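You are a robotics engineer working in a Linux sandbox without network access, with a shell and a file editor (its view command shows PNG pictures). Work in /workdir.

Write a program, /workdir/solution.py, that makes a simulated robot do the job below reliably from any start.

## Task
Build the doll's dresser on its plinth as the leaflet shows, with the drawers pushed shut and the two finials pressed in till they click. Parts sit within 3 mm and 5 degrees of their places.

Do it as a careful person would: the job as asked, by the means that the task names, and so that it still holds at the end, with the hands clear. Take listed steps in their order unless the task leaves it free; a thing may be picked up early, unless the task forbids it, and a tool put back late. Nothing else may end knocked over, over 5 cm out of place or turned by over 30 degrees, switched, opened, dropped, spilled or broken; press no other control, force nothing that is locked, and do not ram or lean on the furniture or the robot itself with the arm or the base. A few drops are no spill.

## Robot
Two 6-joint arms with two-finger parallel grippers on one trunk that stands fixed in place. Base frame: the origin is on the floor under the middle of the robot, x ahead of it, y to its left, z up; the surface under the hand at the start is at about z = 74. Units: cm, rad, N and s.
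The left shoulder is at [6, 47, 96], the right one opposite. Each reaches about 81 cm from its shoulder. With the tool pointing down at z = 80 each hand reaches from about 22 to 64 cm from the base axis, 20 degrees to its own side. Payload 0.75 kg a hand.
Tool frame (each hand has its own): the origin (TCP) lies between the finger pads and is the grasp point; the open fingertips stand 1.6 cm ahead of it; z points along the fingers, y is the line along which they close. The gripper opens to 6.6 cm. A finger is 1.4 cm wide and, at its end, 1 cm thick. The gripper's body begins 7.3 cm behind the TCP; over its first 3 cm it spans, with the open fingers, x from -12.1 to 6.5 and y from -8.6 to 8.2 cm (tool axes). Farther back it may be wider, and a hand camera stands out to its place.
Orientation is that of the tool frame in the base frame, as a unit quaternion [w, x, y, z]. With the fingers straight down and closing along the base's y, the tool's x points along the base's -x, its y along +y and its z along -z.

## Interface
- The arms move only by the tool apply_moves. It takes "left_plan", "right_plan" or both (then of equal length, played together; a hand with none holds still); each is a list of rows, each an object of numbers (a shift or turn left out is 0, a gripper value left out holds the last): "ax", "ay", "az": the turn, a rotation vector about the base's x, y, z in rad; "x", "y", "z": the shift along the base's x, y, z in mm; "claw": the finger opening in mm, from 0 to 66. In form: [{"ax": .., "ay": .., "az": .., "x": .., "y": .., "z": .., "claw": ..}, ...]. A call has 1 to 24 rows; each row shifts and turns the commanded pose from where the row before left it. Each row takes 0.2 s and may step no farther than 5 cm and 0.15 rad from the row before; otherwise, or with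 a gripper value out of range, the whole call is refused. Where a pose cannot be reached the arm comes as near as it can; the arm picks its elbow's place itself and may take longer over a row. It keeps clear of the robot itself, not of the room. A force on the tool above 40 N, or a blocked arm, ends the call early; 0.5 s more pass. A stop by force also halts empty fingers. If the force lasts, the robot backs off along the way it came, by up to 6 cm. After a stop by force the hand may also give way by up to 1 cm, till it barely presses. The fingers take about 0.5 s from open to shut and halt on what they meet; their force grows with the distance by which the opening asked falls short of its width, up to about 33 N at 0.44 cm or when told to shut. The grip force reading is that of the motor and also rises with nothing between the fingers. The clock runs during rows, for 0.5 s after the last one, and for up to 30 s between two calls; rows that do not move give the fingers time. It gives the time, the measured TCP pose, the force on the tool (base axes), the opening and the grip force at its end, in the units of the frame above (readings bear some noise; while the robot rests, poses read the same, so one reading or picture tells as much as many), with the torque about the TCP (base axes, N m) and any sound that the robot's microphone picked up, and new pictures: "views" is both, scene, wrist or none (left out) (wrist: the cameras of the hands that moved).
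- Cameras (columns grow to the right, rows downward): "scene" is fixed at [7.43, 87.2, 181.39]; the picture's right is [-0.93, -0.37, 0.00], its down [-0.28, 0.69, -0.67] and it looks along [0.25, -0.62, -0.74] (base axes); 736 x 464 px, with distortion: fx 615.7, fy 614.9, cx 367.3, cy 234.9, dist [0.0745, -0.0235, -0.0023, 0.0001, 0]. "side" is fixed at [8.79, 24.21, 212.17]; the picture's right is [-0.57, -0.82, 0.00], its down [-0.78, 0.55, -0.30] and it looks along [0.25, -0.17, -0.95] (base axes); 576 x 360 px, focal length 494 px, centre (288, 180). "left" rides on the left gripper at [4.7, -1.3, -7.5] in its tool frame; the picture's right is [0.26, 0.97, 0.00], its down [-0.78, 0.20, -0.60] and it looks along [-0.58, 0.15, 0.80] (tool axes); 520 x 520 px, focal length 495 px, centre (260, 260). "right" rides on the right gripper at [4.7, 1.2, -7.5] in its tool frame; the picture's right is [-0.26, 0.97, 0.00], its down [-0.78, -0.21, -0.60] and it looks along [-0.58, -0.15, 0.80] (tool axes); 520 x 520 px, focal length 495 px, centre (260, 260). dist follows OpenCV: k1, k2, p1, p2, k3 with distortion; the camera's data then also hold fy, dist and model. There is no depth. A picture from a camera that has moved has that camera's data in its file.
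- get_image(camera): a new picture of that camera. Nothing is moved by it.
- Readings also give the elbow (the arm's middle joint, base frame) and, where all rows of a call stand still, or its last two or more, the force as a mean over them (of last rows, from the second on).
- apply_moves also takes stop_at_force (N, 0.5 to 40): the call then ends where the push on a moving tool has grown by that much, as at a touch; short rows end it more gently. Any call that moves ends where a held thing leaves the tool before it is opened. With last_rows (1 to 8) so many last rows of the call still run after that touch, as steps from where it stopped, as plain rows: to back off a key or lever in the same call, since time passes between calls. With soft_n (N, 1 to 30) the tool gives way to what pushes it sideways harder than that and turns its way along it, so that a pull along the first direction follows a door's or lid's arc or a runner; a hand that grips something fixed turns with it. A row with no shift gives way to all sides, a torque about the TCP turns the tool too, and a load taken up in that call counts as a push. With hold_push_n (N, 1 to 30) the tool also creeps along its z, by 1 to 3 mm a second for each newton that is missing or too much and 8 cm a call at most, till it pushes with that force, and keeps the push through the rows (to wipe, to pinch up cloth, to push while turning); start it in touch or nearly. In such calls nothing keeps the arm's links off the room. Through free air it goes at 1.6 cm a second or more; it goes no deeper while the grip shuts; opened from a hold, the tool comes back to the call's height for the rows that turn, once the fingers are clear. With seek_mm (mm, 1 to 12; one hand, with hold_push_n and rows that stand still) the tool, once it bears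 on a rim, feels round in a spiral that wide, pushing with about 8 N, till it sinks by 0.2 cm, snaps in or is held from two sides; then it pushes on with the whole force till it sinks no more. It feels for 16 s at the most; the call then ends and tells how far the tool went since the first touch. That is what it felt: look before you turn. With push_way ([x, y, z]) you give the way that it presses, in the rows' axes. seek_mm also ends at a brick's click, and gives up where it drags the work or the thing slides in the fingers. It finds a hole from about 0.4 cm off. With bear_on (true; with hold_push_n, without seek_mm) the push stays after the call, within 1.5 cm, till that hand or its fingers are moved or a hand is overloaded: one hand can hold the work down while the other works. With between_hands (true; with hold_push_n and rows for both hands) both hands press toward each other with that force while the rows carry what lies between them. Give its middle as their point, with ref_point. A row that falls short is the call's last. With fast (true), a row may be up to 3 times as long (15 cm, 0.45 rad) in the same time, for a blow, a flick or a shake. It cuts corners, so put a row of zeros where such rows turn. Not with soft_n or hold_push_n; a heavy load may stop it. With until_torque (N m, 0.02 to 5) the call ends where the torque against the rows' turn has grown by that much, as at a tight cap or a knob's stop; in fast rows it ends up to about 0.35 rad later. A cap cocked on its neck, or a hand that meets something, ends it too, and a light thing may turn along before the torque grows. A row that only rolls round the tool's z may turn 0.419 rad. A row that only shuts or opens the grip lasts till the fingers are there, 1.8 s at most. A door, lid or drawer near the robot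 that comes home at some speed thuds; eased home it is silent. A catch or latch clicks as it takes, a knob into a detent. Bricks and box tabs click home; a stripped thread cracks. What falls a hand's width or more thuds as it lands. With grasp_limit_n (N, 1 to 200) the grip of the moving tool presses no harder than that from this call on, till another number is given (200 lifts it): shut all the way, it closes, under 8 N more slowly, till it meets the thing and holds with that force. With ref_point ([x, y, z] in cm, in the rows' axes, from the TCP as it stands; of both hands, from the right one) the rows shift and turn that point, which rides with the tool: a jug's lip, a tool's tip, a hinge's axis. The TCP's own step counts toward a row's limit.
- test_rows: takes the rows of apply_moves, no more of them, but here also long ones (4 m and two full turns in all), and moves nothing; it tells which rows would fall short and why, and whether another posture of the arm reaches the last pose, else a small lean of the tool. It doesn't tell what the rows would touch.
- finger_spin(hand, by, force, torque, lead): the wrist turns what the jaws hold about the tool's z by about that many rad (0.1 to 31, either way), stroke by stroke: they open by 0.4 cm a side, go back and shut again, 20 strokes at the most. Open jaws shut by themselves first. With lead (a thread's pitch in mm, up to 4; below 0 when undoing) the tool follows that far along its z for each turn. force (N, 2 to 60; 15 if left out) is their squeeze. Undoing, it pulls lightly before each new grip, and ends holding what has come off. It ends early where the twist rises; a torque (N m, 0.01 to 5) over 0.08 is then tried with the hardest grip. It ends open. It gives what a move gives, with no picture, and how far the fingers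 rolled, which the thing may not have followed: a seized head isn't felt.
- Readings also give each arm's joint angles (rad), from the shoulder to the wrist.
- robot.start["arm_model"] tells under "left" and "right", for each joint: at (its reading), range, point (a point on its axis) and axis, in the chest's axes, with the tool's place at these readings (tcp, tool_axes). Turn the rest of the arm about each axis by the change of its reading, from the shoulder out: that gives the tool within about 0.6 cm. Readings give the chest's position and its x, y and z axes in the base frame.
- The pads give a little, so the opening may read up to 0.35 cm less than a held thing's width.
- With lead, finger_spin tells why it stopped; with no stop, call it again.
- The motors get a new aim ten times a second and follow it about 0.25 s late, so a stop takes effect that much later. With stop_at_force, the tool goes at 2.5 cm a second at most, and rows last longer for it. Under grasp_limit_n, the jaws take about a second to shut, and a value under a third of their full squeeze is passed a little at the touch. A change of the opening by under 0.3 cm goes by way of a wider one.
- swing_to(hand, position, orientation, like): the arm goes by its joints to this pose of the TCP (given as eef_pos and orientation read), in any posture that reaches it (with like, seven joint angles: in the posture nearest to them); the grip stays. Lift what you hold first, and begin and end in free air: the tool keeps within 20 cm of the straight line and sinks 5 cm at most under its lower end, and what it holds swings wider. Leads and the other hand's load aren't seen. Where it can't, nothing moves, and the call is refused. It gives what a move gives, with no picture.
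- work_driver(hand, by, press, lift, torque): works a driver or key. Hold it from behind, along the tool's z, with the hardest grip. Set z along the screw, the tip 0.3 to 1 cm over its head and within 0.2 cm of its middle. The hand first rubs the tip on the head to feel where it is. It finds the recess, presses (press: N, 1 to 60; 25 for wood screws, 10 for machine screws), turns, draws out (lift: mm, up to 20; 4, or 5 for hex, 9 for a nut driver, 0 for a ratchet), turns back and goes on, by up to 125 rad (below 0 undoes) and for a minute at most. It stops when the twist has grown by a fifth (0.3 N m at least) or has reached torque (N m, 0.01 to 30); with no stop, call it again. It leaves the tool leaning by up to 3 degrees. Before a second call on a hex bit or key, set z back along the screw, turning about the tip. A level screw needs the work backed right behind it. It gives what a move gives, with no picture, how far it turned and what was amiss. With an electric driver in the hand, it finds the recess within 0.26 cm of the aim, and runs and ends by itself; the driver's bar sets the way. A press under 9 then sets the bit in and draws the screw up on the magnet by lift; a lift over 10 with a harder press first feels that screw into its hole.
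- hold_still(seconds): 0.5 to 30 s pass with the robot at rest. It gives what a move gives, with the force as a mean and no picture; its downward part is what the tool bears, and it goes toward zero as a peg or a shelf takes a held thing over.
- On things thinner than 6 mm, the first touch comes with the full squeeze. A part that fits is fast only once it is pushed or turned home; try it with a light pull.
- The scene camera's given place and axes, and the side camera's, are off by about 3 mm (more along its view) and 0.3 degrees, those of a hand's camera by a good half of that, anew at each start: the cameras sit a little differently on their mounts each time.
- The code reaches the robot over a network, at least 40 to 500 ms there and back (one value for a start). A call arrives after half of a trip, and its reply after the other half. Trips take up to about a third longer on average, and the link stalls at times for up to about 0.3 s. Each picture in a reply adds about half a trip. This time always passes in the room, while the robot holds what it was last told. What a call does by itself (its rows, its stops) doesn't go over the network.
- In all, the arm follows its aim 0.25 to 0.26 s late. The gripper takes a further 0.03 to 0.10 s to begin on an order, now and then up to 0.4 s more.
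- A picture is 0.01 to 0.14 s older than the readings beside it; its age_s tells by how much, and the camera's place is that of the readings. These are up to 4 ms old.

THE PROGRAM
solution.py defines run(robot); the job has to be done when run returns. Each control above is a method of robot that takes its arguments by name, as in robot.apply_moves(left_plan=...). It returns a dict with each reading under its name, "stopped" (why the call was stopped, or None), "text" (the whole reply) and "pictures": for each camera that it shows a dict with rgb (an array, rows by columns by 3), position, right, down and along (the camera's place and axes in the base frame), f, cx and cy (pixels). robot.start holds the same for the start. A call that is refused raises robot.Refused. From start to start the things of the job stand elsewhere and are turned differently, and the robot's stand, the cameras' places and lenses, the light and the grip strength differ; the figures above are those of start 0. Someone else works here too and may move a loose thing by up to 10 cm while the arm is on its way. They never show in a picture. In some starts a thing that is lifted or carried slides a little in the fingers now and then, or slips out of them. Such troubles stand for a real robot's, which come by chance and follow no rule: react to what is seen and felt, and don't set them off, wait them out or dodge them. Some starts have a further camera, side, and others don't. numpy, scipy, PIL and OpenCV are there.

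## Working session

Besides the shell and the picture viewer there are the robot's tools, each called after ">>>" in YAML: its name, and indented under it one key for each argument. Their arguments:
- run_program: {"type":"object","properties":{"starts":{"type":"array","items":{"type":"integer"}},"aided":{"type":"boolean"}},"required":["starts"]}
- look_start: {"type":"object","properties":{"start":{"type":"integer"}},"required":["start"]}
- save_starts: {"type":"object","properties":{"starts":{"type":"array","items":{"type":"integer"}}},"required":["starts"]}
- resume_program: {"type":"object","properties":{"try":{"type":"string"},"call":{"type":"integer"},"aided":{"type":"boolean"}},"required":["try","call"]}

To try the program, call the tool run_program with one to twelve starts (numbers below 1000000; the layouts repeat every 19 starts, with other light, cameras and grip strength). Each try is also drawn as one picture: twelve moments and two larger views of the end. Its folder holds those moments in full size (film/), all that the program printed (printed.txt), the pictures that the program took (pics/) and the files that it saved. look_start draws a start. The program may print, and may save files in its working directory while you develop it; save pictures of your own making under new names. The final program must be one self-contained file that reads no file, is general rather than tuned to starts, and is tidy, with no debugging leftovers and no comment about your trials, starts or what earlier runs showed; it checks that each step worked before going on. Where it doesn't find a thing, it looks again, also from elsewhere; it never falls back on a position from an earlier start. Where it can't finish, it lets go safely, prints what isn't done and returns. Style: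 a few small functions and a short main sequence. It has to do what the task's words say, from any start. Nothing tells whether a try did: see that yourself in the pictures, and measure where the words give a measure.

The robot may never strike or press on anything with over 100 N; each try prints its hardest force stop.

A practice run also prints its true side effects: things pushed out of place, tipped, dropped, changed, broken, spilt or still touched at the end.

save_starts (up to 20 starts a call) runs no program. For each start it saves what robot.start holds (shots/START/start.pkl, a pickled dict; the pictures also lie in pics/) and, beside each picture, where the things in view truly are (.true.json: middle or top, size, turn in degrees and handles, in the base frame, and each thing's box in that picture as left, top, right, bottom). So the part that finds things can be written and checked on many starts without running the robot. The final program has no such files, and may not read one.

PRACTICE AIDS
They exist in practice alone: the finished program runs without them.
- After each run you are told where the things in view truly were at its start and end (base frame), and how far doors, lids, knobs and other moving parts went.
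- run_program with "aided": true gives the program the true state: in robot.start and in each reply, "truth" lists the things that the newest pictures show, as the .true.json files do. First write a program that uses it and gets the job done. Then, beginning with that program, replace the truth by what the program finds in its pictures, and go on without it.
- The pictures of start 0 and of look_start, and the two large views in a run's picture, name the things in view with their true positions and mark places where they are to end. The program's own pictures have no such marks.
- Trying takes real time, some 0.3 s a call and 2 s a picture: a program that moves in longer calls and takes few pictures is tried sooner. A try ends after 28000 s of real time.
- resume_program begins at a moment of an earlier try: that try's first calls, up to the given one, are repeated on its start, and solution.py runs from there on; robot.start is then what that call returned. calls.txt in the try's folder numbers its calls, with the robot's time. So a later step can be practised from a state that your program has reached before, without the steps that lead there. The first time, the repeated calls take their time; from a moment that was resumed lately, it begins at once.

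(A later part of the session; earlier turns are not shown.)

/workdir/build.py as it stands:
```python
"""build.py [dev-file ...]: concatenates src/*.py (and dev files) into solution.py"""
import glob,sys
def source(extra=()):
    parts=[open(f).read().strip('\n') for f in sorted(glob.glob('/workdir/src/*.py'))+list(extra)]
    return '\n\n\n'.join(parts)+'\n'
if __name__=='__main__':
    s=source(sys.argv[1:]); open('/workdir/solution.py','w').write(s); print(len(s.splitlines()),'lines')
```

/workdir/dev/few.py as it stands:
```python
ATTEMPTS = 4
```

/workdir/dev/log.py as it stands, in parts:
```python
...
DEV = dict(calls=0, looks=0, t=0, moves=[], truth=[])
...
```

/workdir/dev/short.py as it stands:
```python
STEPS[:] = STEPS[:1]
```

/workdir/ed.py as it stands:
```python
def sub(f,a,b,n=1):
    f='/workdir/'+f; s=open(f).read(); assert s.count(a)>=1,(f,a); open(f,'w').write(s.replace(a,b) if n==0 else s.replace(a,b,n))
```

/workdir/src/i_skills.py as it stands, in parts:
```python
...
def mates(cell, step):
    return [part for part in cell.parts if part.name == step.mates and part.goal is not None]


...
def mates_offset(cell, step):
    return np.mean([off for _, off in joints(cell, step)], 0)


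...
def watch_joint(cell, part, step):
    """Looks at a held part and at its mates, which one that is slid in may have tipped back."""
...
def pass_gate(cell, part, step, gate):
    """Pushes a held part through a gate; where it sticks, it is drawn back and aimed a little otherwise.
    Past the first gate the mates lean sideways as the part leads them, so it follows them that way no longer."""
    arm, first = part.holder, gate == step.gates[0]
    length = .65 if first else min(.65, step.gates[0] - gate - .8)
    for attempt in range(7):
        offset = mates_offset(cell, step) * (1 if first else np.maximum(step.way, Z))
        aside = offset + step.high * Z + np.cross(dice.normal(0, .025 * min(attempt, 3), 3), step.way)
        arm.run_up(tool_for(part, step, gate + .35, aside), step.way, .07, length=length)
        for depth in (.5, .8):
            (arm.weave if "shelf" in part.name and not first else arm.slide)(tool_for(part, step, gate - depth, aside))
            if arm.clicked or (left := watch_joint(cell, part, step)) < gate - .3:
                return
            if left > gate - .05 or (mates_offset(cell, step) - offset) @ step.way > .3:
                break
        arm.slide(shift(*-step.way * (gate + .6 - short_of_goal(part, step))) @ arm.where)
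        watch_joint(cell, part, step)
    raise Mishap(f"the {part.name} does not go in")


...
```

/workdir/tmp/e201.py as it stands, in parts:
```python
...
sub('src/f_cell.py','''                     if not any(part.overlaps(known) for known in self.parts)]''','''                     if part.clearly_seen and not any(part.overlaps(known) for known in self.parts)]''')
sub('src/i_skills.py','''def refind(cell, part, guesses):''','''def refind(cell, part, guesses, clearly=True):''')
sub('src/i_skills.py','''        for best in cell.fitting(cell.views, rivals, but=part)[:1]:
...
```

```bash
cd /workdir; cat > tmp/e202.py <<'E'
from ed import sub
sub('src/i_skills.py','''            if arm.clicked or (left := watch_joint(cell, part, step)) < gate - .3:
                return
            if left > gate - .05 or (mates_offset(cell, step) - offset) @ step.way > .3:
                break
''','''            if arm.clicked:
                return
            left = watch_joint(cell, part, step)
            tipped = step.way[0] and attempt < 3 and any(mate.missed for mate in mates(cell, step))
            if left < gate - .3 and not tipped:
                return
            if tipped or left > gate - .05 or (mates_offset(cell, step) - offset) @ step.way > .3:
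                break
''')
E
PYTHONPATH=. python3 tmp/e202.py; sleep 120; tail -n 2 tmp/f0.txt; tail -n 2 tmp/f3.txt; tail -n 1 runs/fake0_start0/log.txt runs/fake3_start3/log.txt; grep -c MISHAP runs/fake0_start0/log.txt runs/fake3_start3/log.txt; cat src/g_room.py
```

```text
ValueError: too many values to unpack (expected 1)

ValueError: too many values to unpack (expected 1)

==> runs/fake0_start0/log.txt <==
[12 20s] real 9 cpu 9

==> runs/fake3_start3/log.txt <==
[13 18s] real 10 cpu 10
runs/fake0_start0/log.txt:0
runs/fake3_start3/log.txt:0

# ---------------------------------------------------------------- keeping clear

BODY_BALLS = np.array([*[(-.4, y, -8.6, 2.9) for y in (-6, -3, 0, 3, 6)], (-9, 0, -11.3, 4), (-5, 0, -11.5, 2.6),
                       (-1, 0, -12, 3.8), (0, 0, -16, 3.8), (0, 0, -20, 4)])
RAIL_RIM = np.array([(x, y, z) for x, z in ((3, -7.7), (3, -8.7), (3, -9.7), (-2.9, -7.7), (-2.9, -9.7))
                     for y in np.linspace(-8, 8, 15)])
FINGER_BALLS = np.array([(0, .45, 1, .85), (0, .45, -.3, .9), (.1, 1.3, -2.2, 1.9), (-.4, 1.6, -5.3, 2.8)])
FINGER_POINTS = np.vstack([skin((-.65, .65, 0, .9, -.5, 1.6), .55), skin((-1.15, 1.35, .25, 2.3, -2.7, -1.1), .7),
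                           skin((-2.7, 1.6, .25, 2.9, -4.3, -3.4), .9)])


def on_both_fingers(rows, opening):
    """Points or balls of one finger, for both fingers at each opening."""
    half = np.asarray(opening, float)[..., None, None] / 2 * np.eye(rows.shape[1])[1]
    return np.concatenate([rows + half, (rows + half) * (1, -1, 1, 1)[:rows.shape[1]]], -2)


def hand_balls(arm, T, opening, fingers=FINGER_BALLS):
    """The middles and radii of balls that cover the hand at each tool pose."""
    body = np.vstack([BODY_BALLS, (5.3, 1.4 * arm.sign, -8.2, 1.5)])
    balls = np.concatenate([np.broadcast_to(body, (len(T), *body.shape)),
                            on_both_fingers(fingers, np.broadcast_to(opening, len(T)))], 1)
    return place(T, balls[..., :3]), balls[0, :, 3]


def link_balls(places):
    shoulder, elbow, wrist = places[:, 1], places[:, 2], places[:, 4]
    balls = [shoulder + k * (elbow - shoulder) for k in (.35, .55, .8, 1)] + [elbow + k * (wrist - elbow) for k in np.arange(1, 7) / 7]
    return np.stack(balls, 1), np.array([6] * 4 + [4.5] * 6)


def arm_balls(arm, q, opening, load=None, **fingers):
    _, places, T = arm.chain(np.reshape(q, (-1, 6)))
    pieces = [hand_balls(arm, T, opening, **fingers), link_balls(places)]
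    if load:
        points = skin(np.ravel([load.shape.low, load.shape.high], "F"), 2.5)
        pieces.append((place(T @ load.pose, points), np.zeros(len(points))))
    return np.concatenate([middles for middles, _ in pieces], 1), np.concatenate([radii for _, radii in pieces])


def ball_gaps(first, second):
    """The gap between each set of balls of the first and each of the second."""
    (a, a_radii), (b, b_radii) = first, second
    flat_a, flat_b = np.float32(a.reshape(-1, 3)), np.float32(b.reshape(-1, 3))
    squares = np.square(flat_a).sum(1)[:, None] + np.square(flat_b).sum(1) - 2 * flat_a @ flat_b.T
    distances = np.sqrt(np.maximum(squares, 0)).reshape(*a.shape[:2], *b.shape[:2])
    return ((distances - np.float32(b_radii)).min(3) - a_radii[:, None]).min(1)


def room(points, radii, things, far=3):
    """For each set of balls, the gap to the nearest of the things' boxes."""
    radii, flat = np.broadcast_to(radii, points.shape[:2]).ravel(), np.float32(points.reshape(-1, 3))
    gaps, axes = np.full(len(flat), float(far)), flat.T.copy()
    for thing in things:
        corners, near = place(thing.where, thing.shape.starts), np.arange(len(flat))
        for axis in (2, 1, 0):
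            near = near[abs(axes[axis, near] - (corners[:, axis].max() + corners[:, axis].min()) / 2)
                        < np.ptp(corners[:, axis]) / 2 + far + radii[near]]
        local = place(inv(thing.where), flat[near]).T.copy()
        for box in thing.shape.boxes if len(near) else ():
            out = abs(local - box.mean(1)[:, None]) - np.diff(box) / 2
            distance = np.sqrt(np.square(np.maximum(out, 0)).sum(0)) + np.minimum(out.max(0), 0)
            gaps[near] = np.minimum(gaps[near], distance - radii[near])
    return gaps.reshape(points.shape[:2]).min(1)


FINE_FINGERS = np.vstack([np.c_[FINGER_POINTS, np.zeros(len(FINGER_POINTS))], FINGER_BALLS[-1:]])


def room_for_arm(arm, q, opening, things):
    """The gap between the arm and the things, or the arm's own links, at each posture."""
    if not len(q):
        return np.zeros(0)
    points, radii = arm_balls(arm, q, opening, fingers=FINE_FINGERS)
    hand, links = points[:, :len(BODY_BALLS) + 1], points[:, -10:-3]
    own = norm(hand[:, :, None] - links[:, None], axis=3) - radii[:hand.shape[1], None] - radii[-10:-3]
    points, radii = np.hstack([points, place(arm.tool(q), RAIL_RIM)]), np.r_[radii, [.6] * len(RAIL_RIM)]
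    return np.minimum(room(points, radii, things), own.min((1, 2)) + 1)


def strain(q):
    """What a posture costs for being near the joints' limits."""
    margin = np.minimum(q - JOINT_RANGE[0], JOINT_RANGE[1] - q)
    return np.where(margin > 0, 8 * np.square(np.maximum(.35 - margin, 0)), np.inf).sum(-1)


def tightness(gap, least, enough):
    return np.where(gap < least, np.inf, 2 * np.square(np.maximum(1 - gap / enough, 0)))


def way_through(cell, arm, goal, opening):
    """Joint waypoints from where the arm is to goal that keep clear of everything, or None."""
    load, other, opening = cell.load(arm), arm.other, min(arm.opening, OPEN if opening is None else opening)
    things = cell.obstacles() + [part for part in cell.parts if part.holder is other]
    in_the_way = arm_balls(other, other.angles, other.opening)

    def gaps(q):
        found = np.minimum(room_for_arm(arm, q, opening, things), ball_gaps(arm_balls(arm, q, opening, load), in_the_way)[:, 0] - 1.4)
        return np.minimum(found, room(place(arm.tool(q) @ load.pose, load.shape.points), 0, things)) if load else found

    if not ball_gaps(arm_balls(arm, goal, opening, load), in_the_way).item() > .7:
        return None
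    ends = np.array([arm.angles, goal])
    end_gaps, end_places = np.minimum(gaps(ends), 2), arm.tool(ends)[:, :3, 3]

    def clear(q):
        from_ends = norm(arm.tool(q)[:, None, :3, 3] - end_places, axis=2)
        return gaps(q) > np.minimum((end_gaps - .25 + .2 * from_ends).min(1), 2)

    def sweep(a, b):
        return abs(a - b) @ (55, 55, 40, 15, 20, 8)

    lifts = [shift(-back, 0, up) for back in (0, 4, 10) for up in (0, 3, 7, 13, 20)][1:]
    lifts += [turn(Z, way) @ shift(out, 0, up) @ turn(Z, -way) for way in range(0, 360, 60) for out, up in ((2, 4), (4, 10))]
    near = [arm.solve(np.array([lift @ T for lift in lifts] + [T @ shift(z=-k) for k in (3, 7)])) for T in arm.tool(ends)]
    raised = [np.r_[q[0], lean, bend, q[3:]] for q in ends for lean in (.3, -.1, -.5) for bend in (1.2, 1.6)]
    anywhere = ends[0] + dice.random((80, 1)) * (ends[1] - ends[0]) + dice.normal((0, -.25, .1, 0, 0, 0), .25, (80, 6))
    nodes = np.vstack(near + [raised, anywhere])
    nodes = nodes[np.isfinite(strain(nodes))]
    nodes = np.vstack([ends, nodes[clear(nodes)]])
    lengths, failures, checked = sweep(nodes[:, None], nodes) + 6, np.zeros(len(nodes)), set()
    for _ in range(250):
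        before = dijkstra(lengths + (lengths > 0) * failures ** 2, indices=1, return_predecessors=True)[1]
        if before[0] < 0:
            break
        route = [0]
        while route[-1] != 1:
            route.append(before[route[-1]])
        for a, b in set(zip(route, route[1:])) - checked:
            if not clear(np.linspace(nodes[a], nodes[b], int(lengths[a, b] / 1.3))).all():
                lengths[a, b] = lengths[b, a] = 0
                failures[[a, b]] += 1
                break
            checked.add((a, b))
        else:
            return nodes[route]


def travel(cell, arm, goal, opening=None):
    """Takes an arm through free air to the joint angles goal."""
    waypoints = way_through(cell, arm, goal, opening)
    if waypoints is None:
        raise Mishap(f"no free way for the {arm.name} arm")
    pace, path = (2.2, .09) if cell.load(arm) else (3.5, .12), []
    for a, b in zip(waypoints, waypoints[1:]):
        poses = arm.tool(np.linspace(a, b, 9))
        length = sum(abs(step_to(A, B)) for A, B in zip(poses, poses[1:]))
        count = int(1.4 * max(norm(length[:3]) / pace[0], norm(length[3:]) / pace[1], abs(b - a).max() / .2)) + 2
        path += [a + share * (b - a) for share in eased(count)] + [b]
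    arm.follow(path, opening=opening)


RESTING = np.array([.3, -.35, 1.9, 0, 1.5, .3])


def go_to_work(cell, arm, poses, opening=None):
    """Takes an arm to the first of the poses in which it will work; an idle other arm makes room first."""
    other, postures = arm.other, arm.solve(np.array(poses))
    if not np.isfinite(postures).all():
        raise Mishap(f"that is out of the {arm.name} arm's reach")
    gap = ball_gaps(arm_balls(arm, postures, OPEN, cell.load(arm)), arm_balls(other, other.angles, OPEN)).min()
    if not cell.load(other) and (gap < 4.5 or way_through(cell, arm, postures[0], opening) is None):
        travel(cell, other, RESTING)
    travel(cell, arm, postures[0], opening)


def viewpoint(cell, arm, target, from_side, distances, beside=None):
    """Joint angles from which the arm's camera sees target past the balls beside, preferably from from_side."""
    choices = np.array(list(itertools.product(range(0, 360, 15), range(10, 90, 12), range(0, 360, 45), distances)))
    bearing, rise, roll, distance = choices.T
    cameras = shift(*target) @ turn(Z, bearing) @ turn(Y, 90 + rise) @ turn(Z, roll) @ pose(-distance[:, None] * Z)
    q = arm.solve(cameras @ inv(arm.camera.pose))
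    cost = strain(q) + distance / 8 + 2 * norm(cameras[:, :3, 2] + unit(from_side), axis=1) + .3 * abs(np.nan_to_num(q) - arm.angles).sum(1)
    best = np.argsort(cost)[:400]
    best = best[np.isfinite(cost[best])]
    cost = cost[best] + tightness(room_for_arm(arm, q[best], OPEN, cell.obstacles()), 2, 3)
    if beside and len(best):
        cost += tightness(ball_gaps(arm_balls(arm, q[best], OPEN), beside).min(1), 3.8, 8)
        marks = target + 2.5 * np.vstack([0 * Z, np.eye(3), -np.eye(3), 2 * Y, -2 * Y])
        rays = marks[:, None] + np.linspace(.05, .9, 12)[:, None] * (cameras[best, None, None, :3, 3] - marks[:, None])
        blocked = ball_gaps((rays.reshape(-1, 12, 3), np.zeros(12)), (beside[0][:1], beside[1])) < 0
        cost += 4 * blocked.reshape(len(best), -1).mean(1)
    if not np.isfinite(cost).any():
        raise Mishap(f"no view for the {arm.name} camera")
    return q[best[cost.argmin()]]
```

```bash
cd /workdir; tail -n 25 tmp/f0.txt | cut -c1-200; tail -n 14 runs/fake0_start0/log.txt | cut -c1-200; sed -n 30,75p fake.py
```

```text
[12 20s] real 9 cpu 9 step 0 | it=4, **options)
    ~~~~~~~~~^^^^^^^^^^^^^^^^^^^^^^^^^^^^^^^^^^^^^^^^^^^^^^
  File "/workdir/tmp/_fake0.py", line 513, in send
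    reply = self.robot.apply_moves(**{self.name + "_plan": list(part)}, **options)
  File "/workdir/tmp/_fake0.py", line 2008, in call
    reply = getattr(self.r, name)(**k)
  File "/workdir/fake.py", line 45, in apply_moves
    (key,rows),=k.items(); a=s.arm(key[:-5]); extra=''; assert 1<=len(rows)<=24
    ^^^^^^^^^^^
ValueError: too many values to unpack (expected 1)

    ~~~~~~~~^^^^^^^^^^^^^^^^^^^^^^^^^^^^^^^^^^^^^^^^^^^^^^^^
  File "/workdir/tmp/_fake0.py", line 573, in grip
    self.send([self.at_ease()], opening, wait=4, **options)
    ~~~~~~~~~^^^^^^^^^^^^^^^^^^^^^^^^^^^^^^^^^^^^^^^^^^^^^^
  File "/workdir/tmp/_fake0.py", line 513, in send
    reply = self.robot.apply_moves(**{self.name + "_plan": list(part)}, **options)
  File "/workdir/tmp/_fake0.py", line 2008, in call
    reply = getattr(self.r, name)(**k)
  File "/workdir/fake.py", line 45, in apply_moves
    (key,rows),=k.items(); a=s.arm(key[:-5]); extra=''; assert 1<=len(rows)<=24
    ^^^^^^^^^^^
ValueError: too many values to unpack (expected 1)

[12 20s] real 9 cpu 9
        a.reading=q+1.0*a.sag(q); a.where=a.tool(a.reading)
    def near(s,p):
        for step in STEPS:
            d=step_to(p.where,step.goal)[:3]
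            if step.name==p.name and norm(np.cross(d,step.way))<.6 and -9<d@step.way<step.gates[0]: return step,d@step.way
        return None,0
    def fall(s,p,wild=False):
        step,d=s.near(p); T=p.where
        if step and not wild: p.expect(shift(-d*step.way[0])@step.goal,ON_MAT); return
        rests=list(resting_poses(p.shape,1)); R=max(rests,key=lambda R:np.trace(R[:3,:3].T@T[:3,:3]))
        p.expect(shift(*T[:2,3],0)@R,ON_MAT)
    def swing_to(s,hand,position,orientation,like):
        s.cmd[hand]=inv(s.kit)@pose(position,Rotation.from_quat(np.roll(orientation,-1)).as_matrix()); s.put(s.arm(hand)); return s.reply()
    def arm(s,n): return s.w.arms[n=='right']
    def apply_moves(s,**k):
        (key,rows),=k.items(); a=s.arm(key[:-5]); extra=''; assert 1<=len(rows)<=24
        for r in rows:
            st=np.array([r.get(c,0) for c in ('x','y','z','ax','ay','az')])/(10,10,10,1,1,1); assert norm(st[:3])<=5 and norm(st[3:])<=.15
            s.cmd[a.name]=moved(s.cmd[a.name],st); s.put(a); s.t+=.2; p=s.w.load(a)
            if p:
                step,d=s.near(p)
                if step and d<0:
                    if d<-.03 and p.name=='finial': extra='\nheard: snap'
                    a.reading=a.solve(shift(*step.way*d)@a.where); a.where=a.tool(a.reading)
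            if 'claw' in r:
                c=r['claw']/10; assert 0<=c<=6.6
                if c>a.opening+.05:
                    s.also.pop(a.name,None)
                    if p and s.also: b=a.other; p.expect(inv(b.where)@p.where,GRIPPED,b); s.also={}
                    elif p: s.fall(p)
                    a.opening=c
                elif not p and a.name not in s.also:
                    was,a.opening=a.opening,c
                    for p in s.w.parts[1:] if c==0 and was>.3 else ():
                        if room(place(a.where,[PAD])[None],0,[p])[0]<.35 or 'drawer' in p.name and norm(place(a.where,PAD)-p.where[:3,3])<2.5:
                            L=place(inv(a.where)@p.where,p.shape.points); L=L[(abs(L[:,0])<1)&(abs(L[:,2]-1.)<1)]
                            a.opening=(1.4 if p.name=='finial' else np.ptp(L[:,1]))-.1; s.grips+=1; s.moves=0
                            if p.holder: s.also[a.name]=1
                            else: p.expect(inv(a.where)@p.where,GRIPPED,a)
            if a.opening==0:
                for p in s.w.parts:
                    step,d=s.near(p)
                    if step and not p.holder:
                        tips=place(a.where,FINGERTIPS); gap=place(p.where,step.spot)-tips[(tips@step.way).argmax()]
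                        if norm(np.cross(gap,step.way))<1.3 and -.5<gap@step.way<0: p.expect(shift(*step.way*min(d,-gap@step.way))@p.where,ON_MAT)
        s.moves+=1; s.t+=.7
```

```bash
cd /workdir; sed -i 's/    def apply_moves(s,\*\*k):/    def apply_moves(s,grasp_limit_n=None,**k):/' fake.py; (python3 fake.py 0 > tmp/f0.txt 2>&1 &) ; (python3 fake.py 3 > tmp/f3.txt 2>&1 &); python3 build.py dev/log.py dev/few.py dev/short.py
```

```text
2207 lines
```

>>> run_program:
  starts: [44,38]
  aided: true

```text
start 44: the program ran to its end; ended at 93 s after 37 calls; force stops 0; side effects: none; picture: runs/021_start44/film.png
truly, at the start (base frame, cm): cupboard side middle [42.7, 30.0, 81.1], turned -90.0 degrees; cupboard side middle [42.7, 34.7, 81.1], turned -90.0 degrees; cupboard side middle [42.7, 39.4, 81.1], turned -90.0 degrees; drawer shelf middle [55.5, -0.7, 77.6], turned -90.0 degrees; dresser worktop middle [64.2, -0.7, 77.8], turned -90.0 degrees; back panel middle [65.8, 43.0, 85.0], turned -90.0 degrees; red doll drawer middle [47.7, 14.1, 78.0], turned -105.0 degrees; red doll drawer middle [49.7, 45.7, 78.0], turned -112.0 degrees; blue doll drawer middle [50.5, -13.3, 78.0], turned -90.0 degrees; blue doll drawer middle [41.5, -13.3, 78.0], turned -90.0 degrees; rack side middle [42.4, 44.5, 81.6], turned -90.0 degrees; rack side middle [42.4, 49.0, 81.6], turned -90.0 degrees; plate shelf middle [41.5, -0.7, 77.6], turned -90.0 degrees; plate shelf middle [59.9, 39.0, 77.6], turned -90.0 degrees; cornice middle [48.0, -0.7, 77.8], turned -90.0 degrees; finial middle [59.5, -13.3, 78.3], turned -90.0 degrees
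truly, at the end (base frame, cm): cupboard side middle [58.6, 11.3, 81.4], turned -90.0 degrees; cupboard side middle [42.7, 34.7, 81.1], turned -90.0 degrees; cupboard side middle [42.7, 39.4, 81.1], turned -90.0 degrees; drawer shelf middle [55.4, -0.7, 77.6], turned -90.0 degrees; dresser worktop middle [64.2, -0.7, 77.8], turned -90.0 degrees; back panel middle [65.8, 43.0, 85.0], turned -90.0 degrees; red doll drawer middle [47.7, 14.1, 78.0], turned -105.0 degrees; red doll drawer middle [49.7, 45.7, 78.0], turned -112.0 degrees; blue doll drawer middle [50.5, -13.3, 78.0], turned -90.0 degrees; blue doll drawer middle [41.5, -13.3, 78.0], turned -90.0 degrees; rack side middle [42.4, 44.5, 81.6], turned -90.0 degrees; rack side middle [42.4, 49.0, 81.6], turned -90.0 degrees; plate shelf middle [41.5, -0.7, 77.6], turned -90.0 degrees; plate shelf middle [59.9, 39.0, 77.6], turned -90.0 degrees; cornice middle [48.0, -0.7, 77.8], turned -90.0 degrees; finial middle [59.5, -13.3, 78.3], turned -90.0 degrees
[37 92s] real 151 cpu 23 step 0 | The dresser is built.

start 38: the program ran to its end; ended at 104 s after 38 calls; force stops 0; side effects: none; picture: runs/021_start38/film.png
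truly, at the start (base frame, cm): cupboard side middle [37.7, 20.0, 81.1], turned -90.0 degrees; cupboard side middle [37.7, 24.7, 81.1], turned -90.0 degrees; cupboard side middle [37.7, 29.4, 81.1], turned -90.0 degrees; drawer shelf middle [50.5, -10.7, 77.6], turned -90.0 degrees; dresser worktop middle [59.2, -10.7, 77.8], turned -90.0 degrees; back panel middle [60.8, 33.0, 85.0], turned -90.0 degrees; red doll drawer middle [44.5, 11.7, 78.0], turned -108.0 degrees; red doll drawer middle [46.3, 29.0, 78.0], turned -63.0 degrees; blue doll drawer middle [45.5, -23.3, 78.0], turned -90.0 degrees; blue doll drawer middle [36.5, -23.3, 78.0], turned -90.0 degrees; rack side middle [37.4, 34.5, 81.6], turned -90.0 degrees; rack side middle [37.4, 39.0, 81.6], turned -90.0 degrees; plate shelf middle [36.5, -10.7, 77.6], turned -90.0 degrees; plate shelf middle [54.9, 29.0, 77.6], turned -90.0 degrees; cornice middle [43.0, -10.7, 77.8], turned -90.0 degrees; finial middle [54.5, -23.3, 78.3], turned -90.0 degrees
truly, at the end (base frame, cm): cupboard side middle [53.6, 1.3, 81.4], turned -90.0 degrees; cupboard side middle [37.7, 24.7, 81.1], turned -90.0 degrees; cupboard side middle [37.7, 29.4, 81.1], turned -90.0 degrees; drawer shelf middle [50.4, -10.7, 77.6], turned -90.0 degrees; dresser worktop middle [59.2, -10.7, 77.8], turned -90.0 degrees; back panel middle [60.8, 33.0, 85.0], turned -90.0 degrees; red doll drawer middle [44.5, 11.7, 78.0], turned -108.0 degrees; red doll drawer middle [46.3, 29.0, 78.0], turned -63.0 degrees; blue doll drawer middle [45.5, -23.3, 78.0], turned -90.0 degrees; blue doll drawer middle [36.5, -23.3, 78.0], turned -90.0 degrees; rack side middle [37.4, 34.5, 81.6], turned -90.0 degrees; rack side middle [37.4, 39.0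, 81.6], turned -90.0 degrees; plate shelf middle [36.5, -10.7, 77.6], turned -90.0 degrees; plate shelf middle [54.9, 29.0, 77.6], turned -90.0 degrees; cornice middle [43.0, -10.7, 77.8], turned -90.0 degrees; finial middle [54.5, -23.3, 78.3], turned -90.0 degrees
[38 104s] real 149 cpu 17 step 0 | The dresser is built.
```

```bash
cd /workdir; cat > dev/few.py <<'E'
ATTEMPTS = 4
_advance2 = advance


def advance(cell):
    if DEV['t'] > 2300: raise SystemError('time cap')
    return _advance2(cell)
E
for i in $(seq 40); do pgrep -f fake.py >/dev/null || break; sleep 5; done; tail -n 2 tmp/f0.txt | cut -c1-300; tail -n 2 tmp/f3.txt | cut -c1-300; grep -c MISHAP runs/fake0_start0/log.txt runs/fake3_start3/log.txt;  python3 build.py dev/log.py dev/few.py; cp -r src tmp/src_022
```

```text
[578 1167s] real 211 cpu 189 step 16 | The dresser is built.
[632 1291s] real 294 cpu 273 step 16 | The dresser is built.
runs/fake0_start0/log.txt:0
runs/fake3_start3/log.txt:1
2210 lines
```

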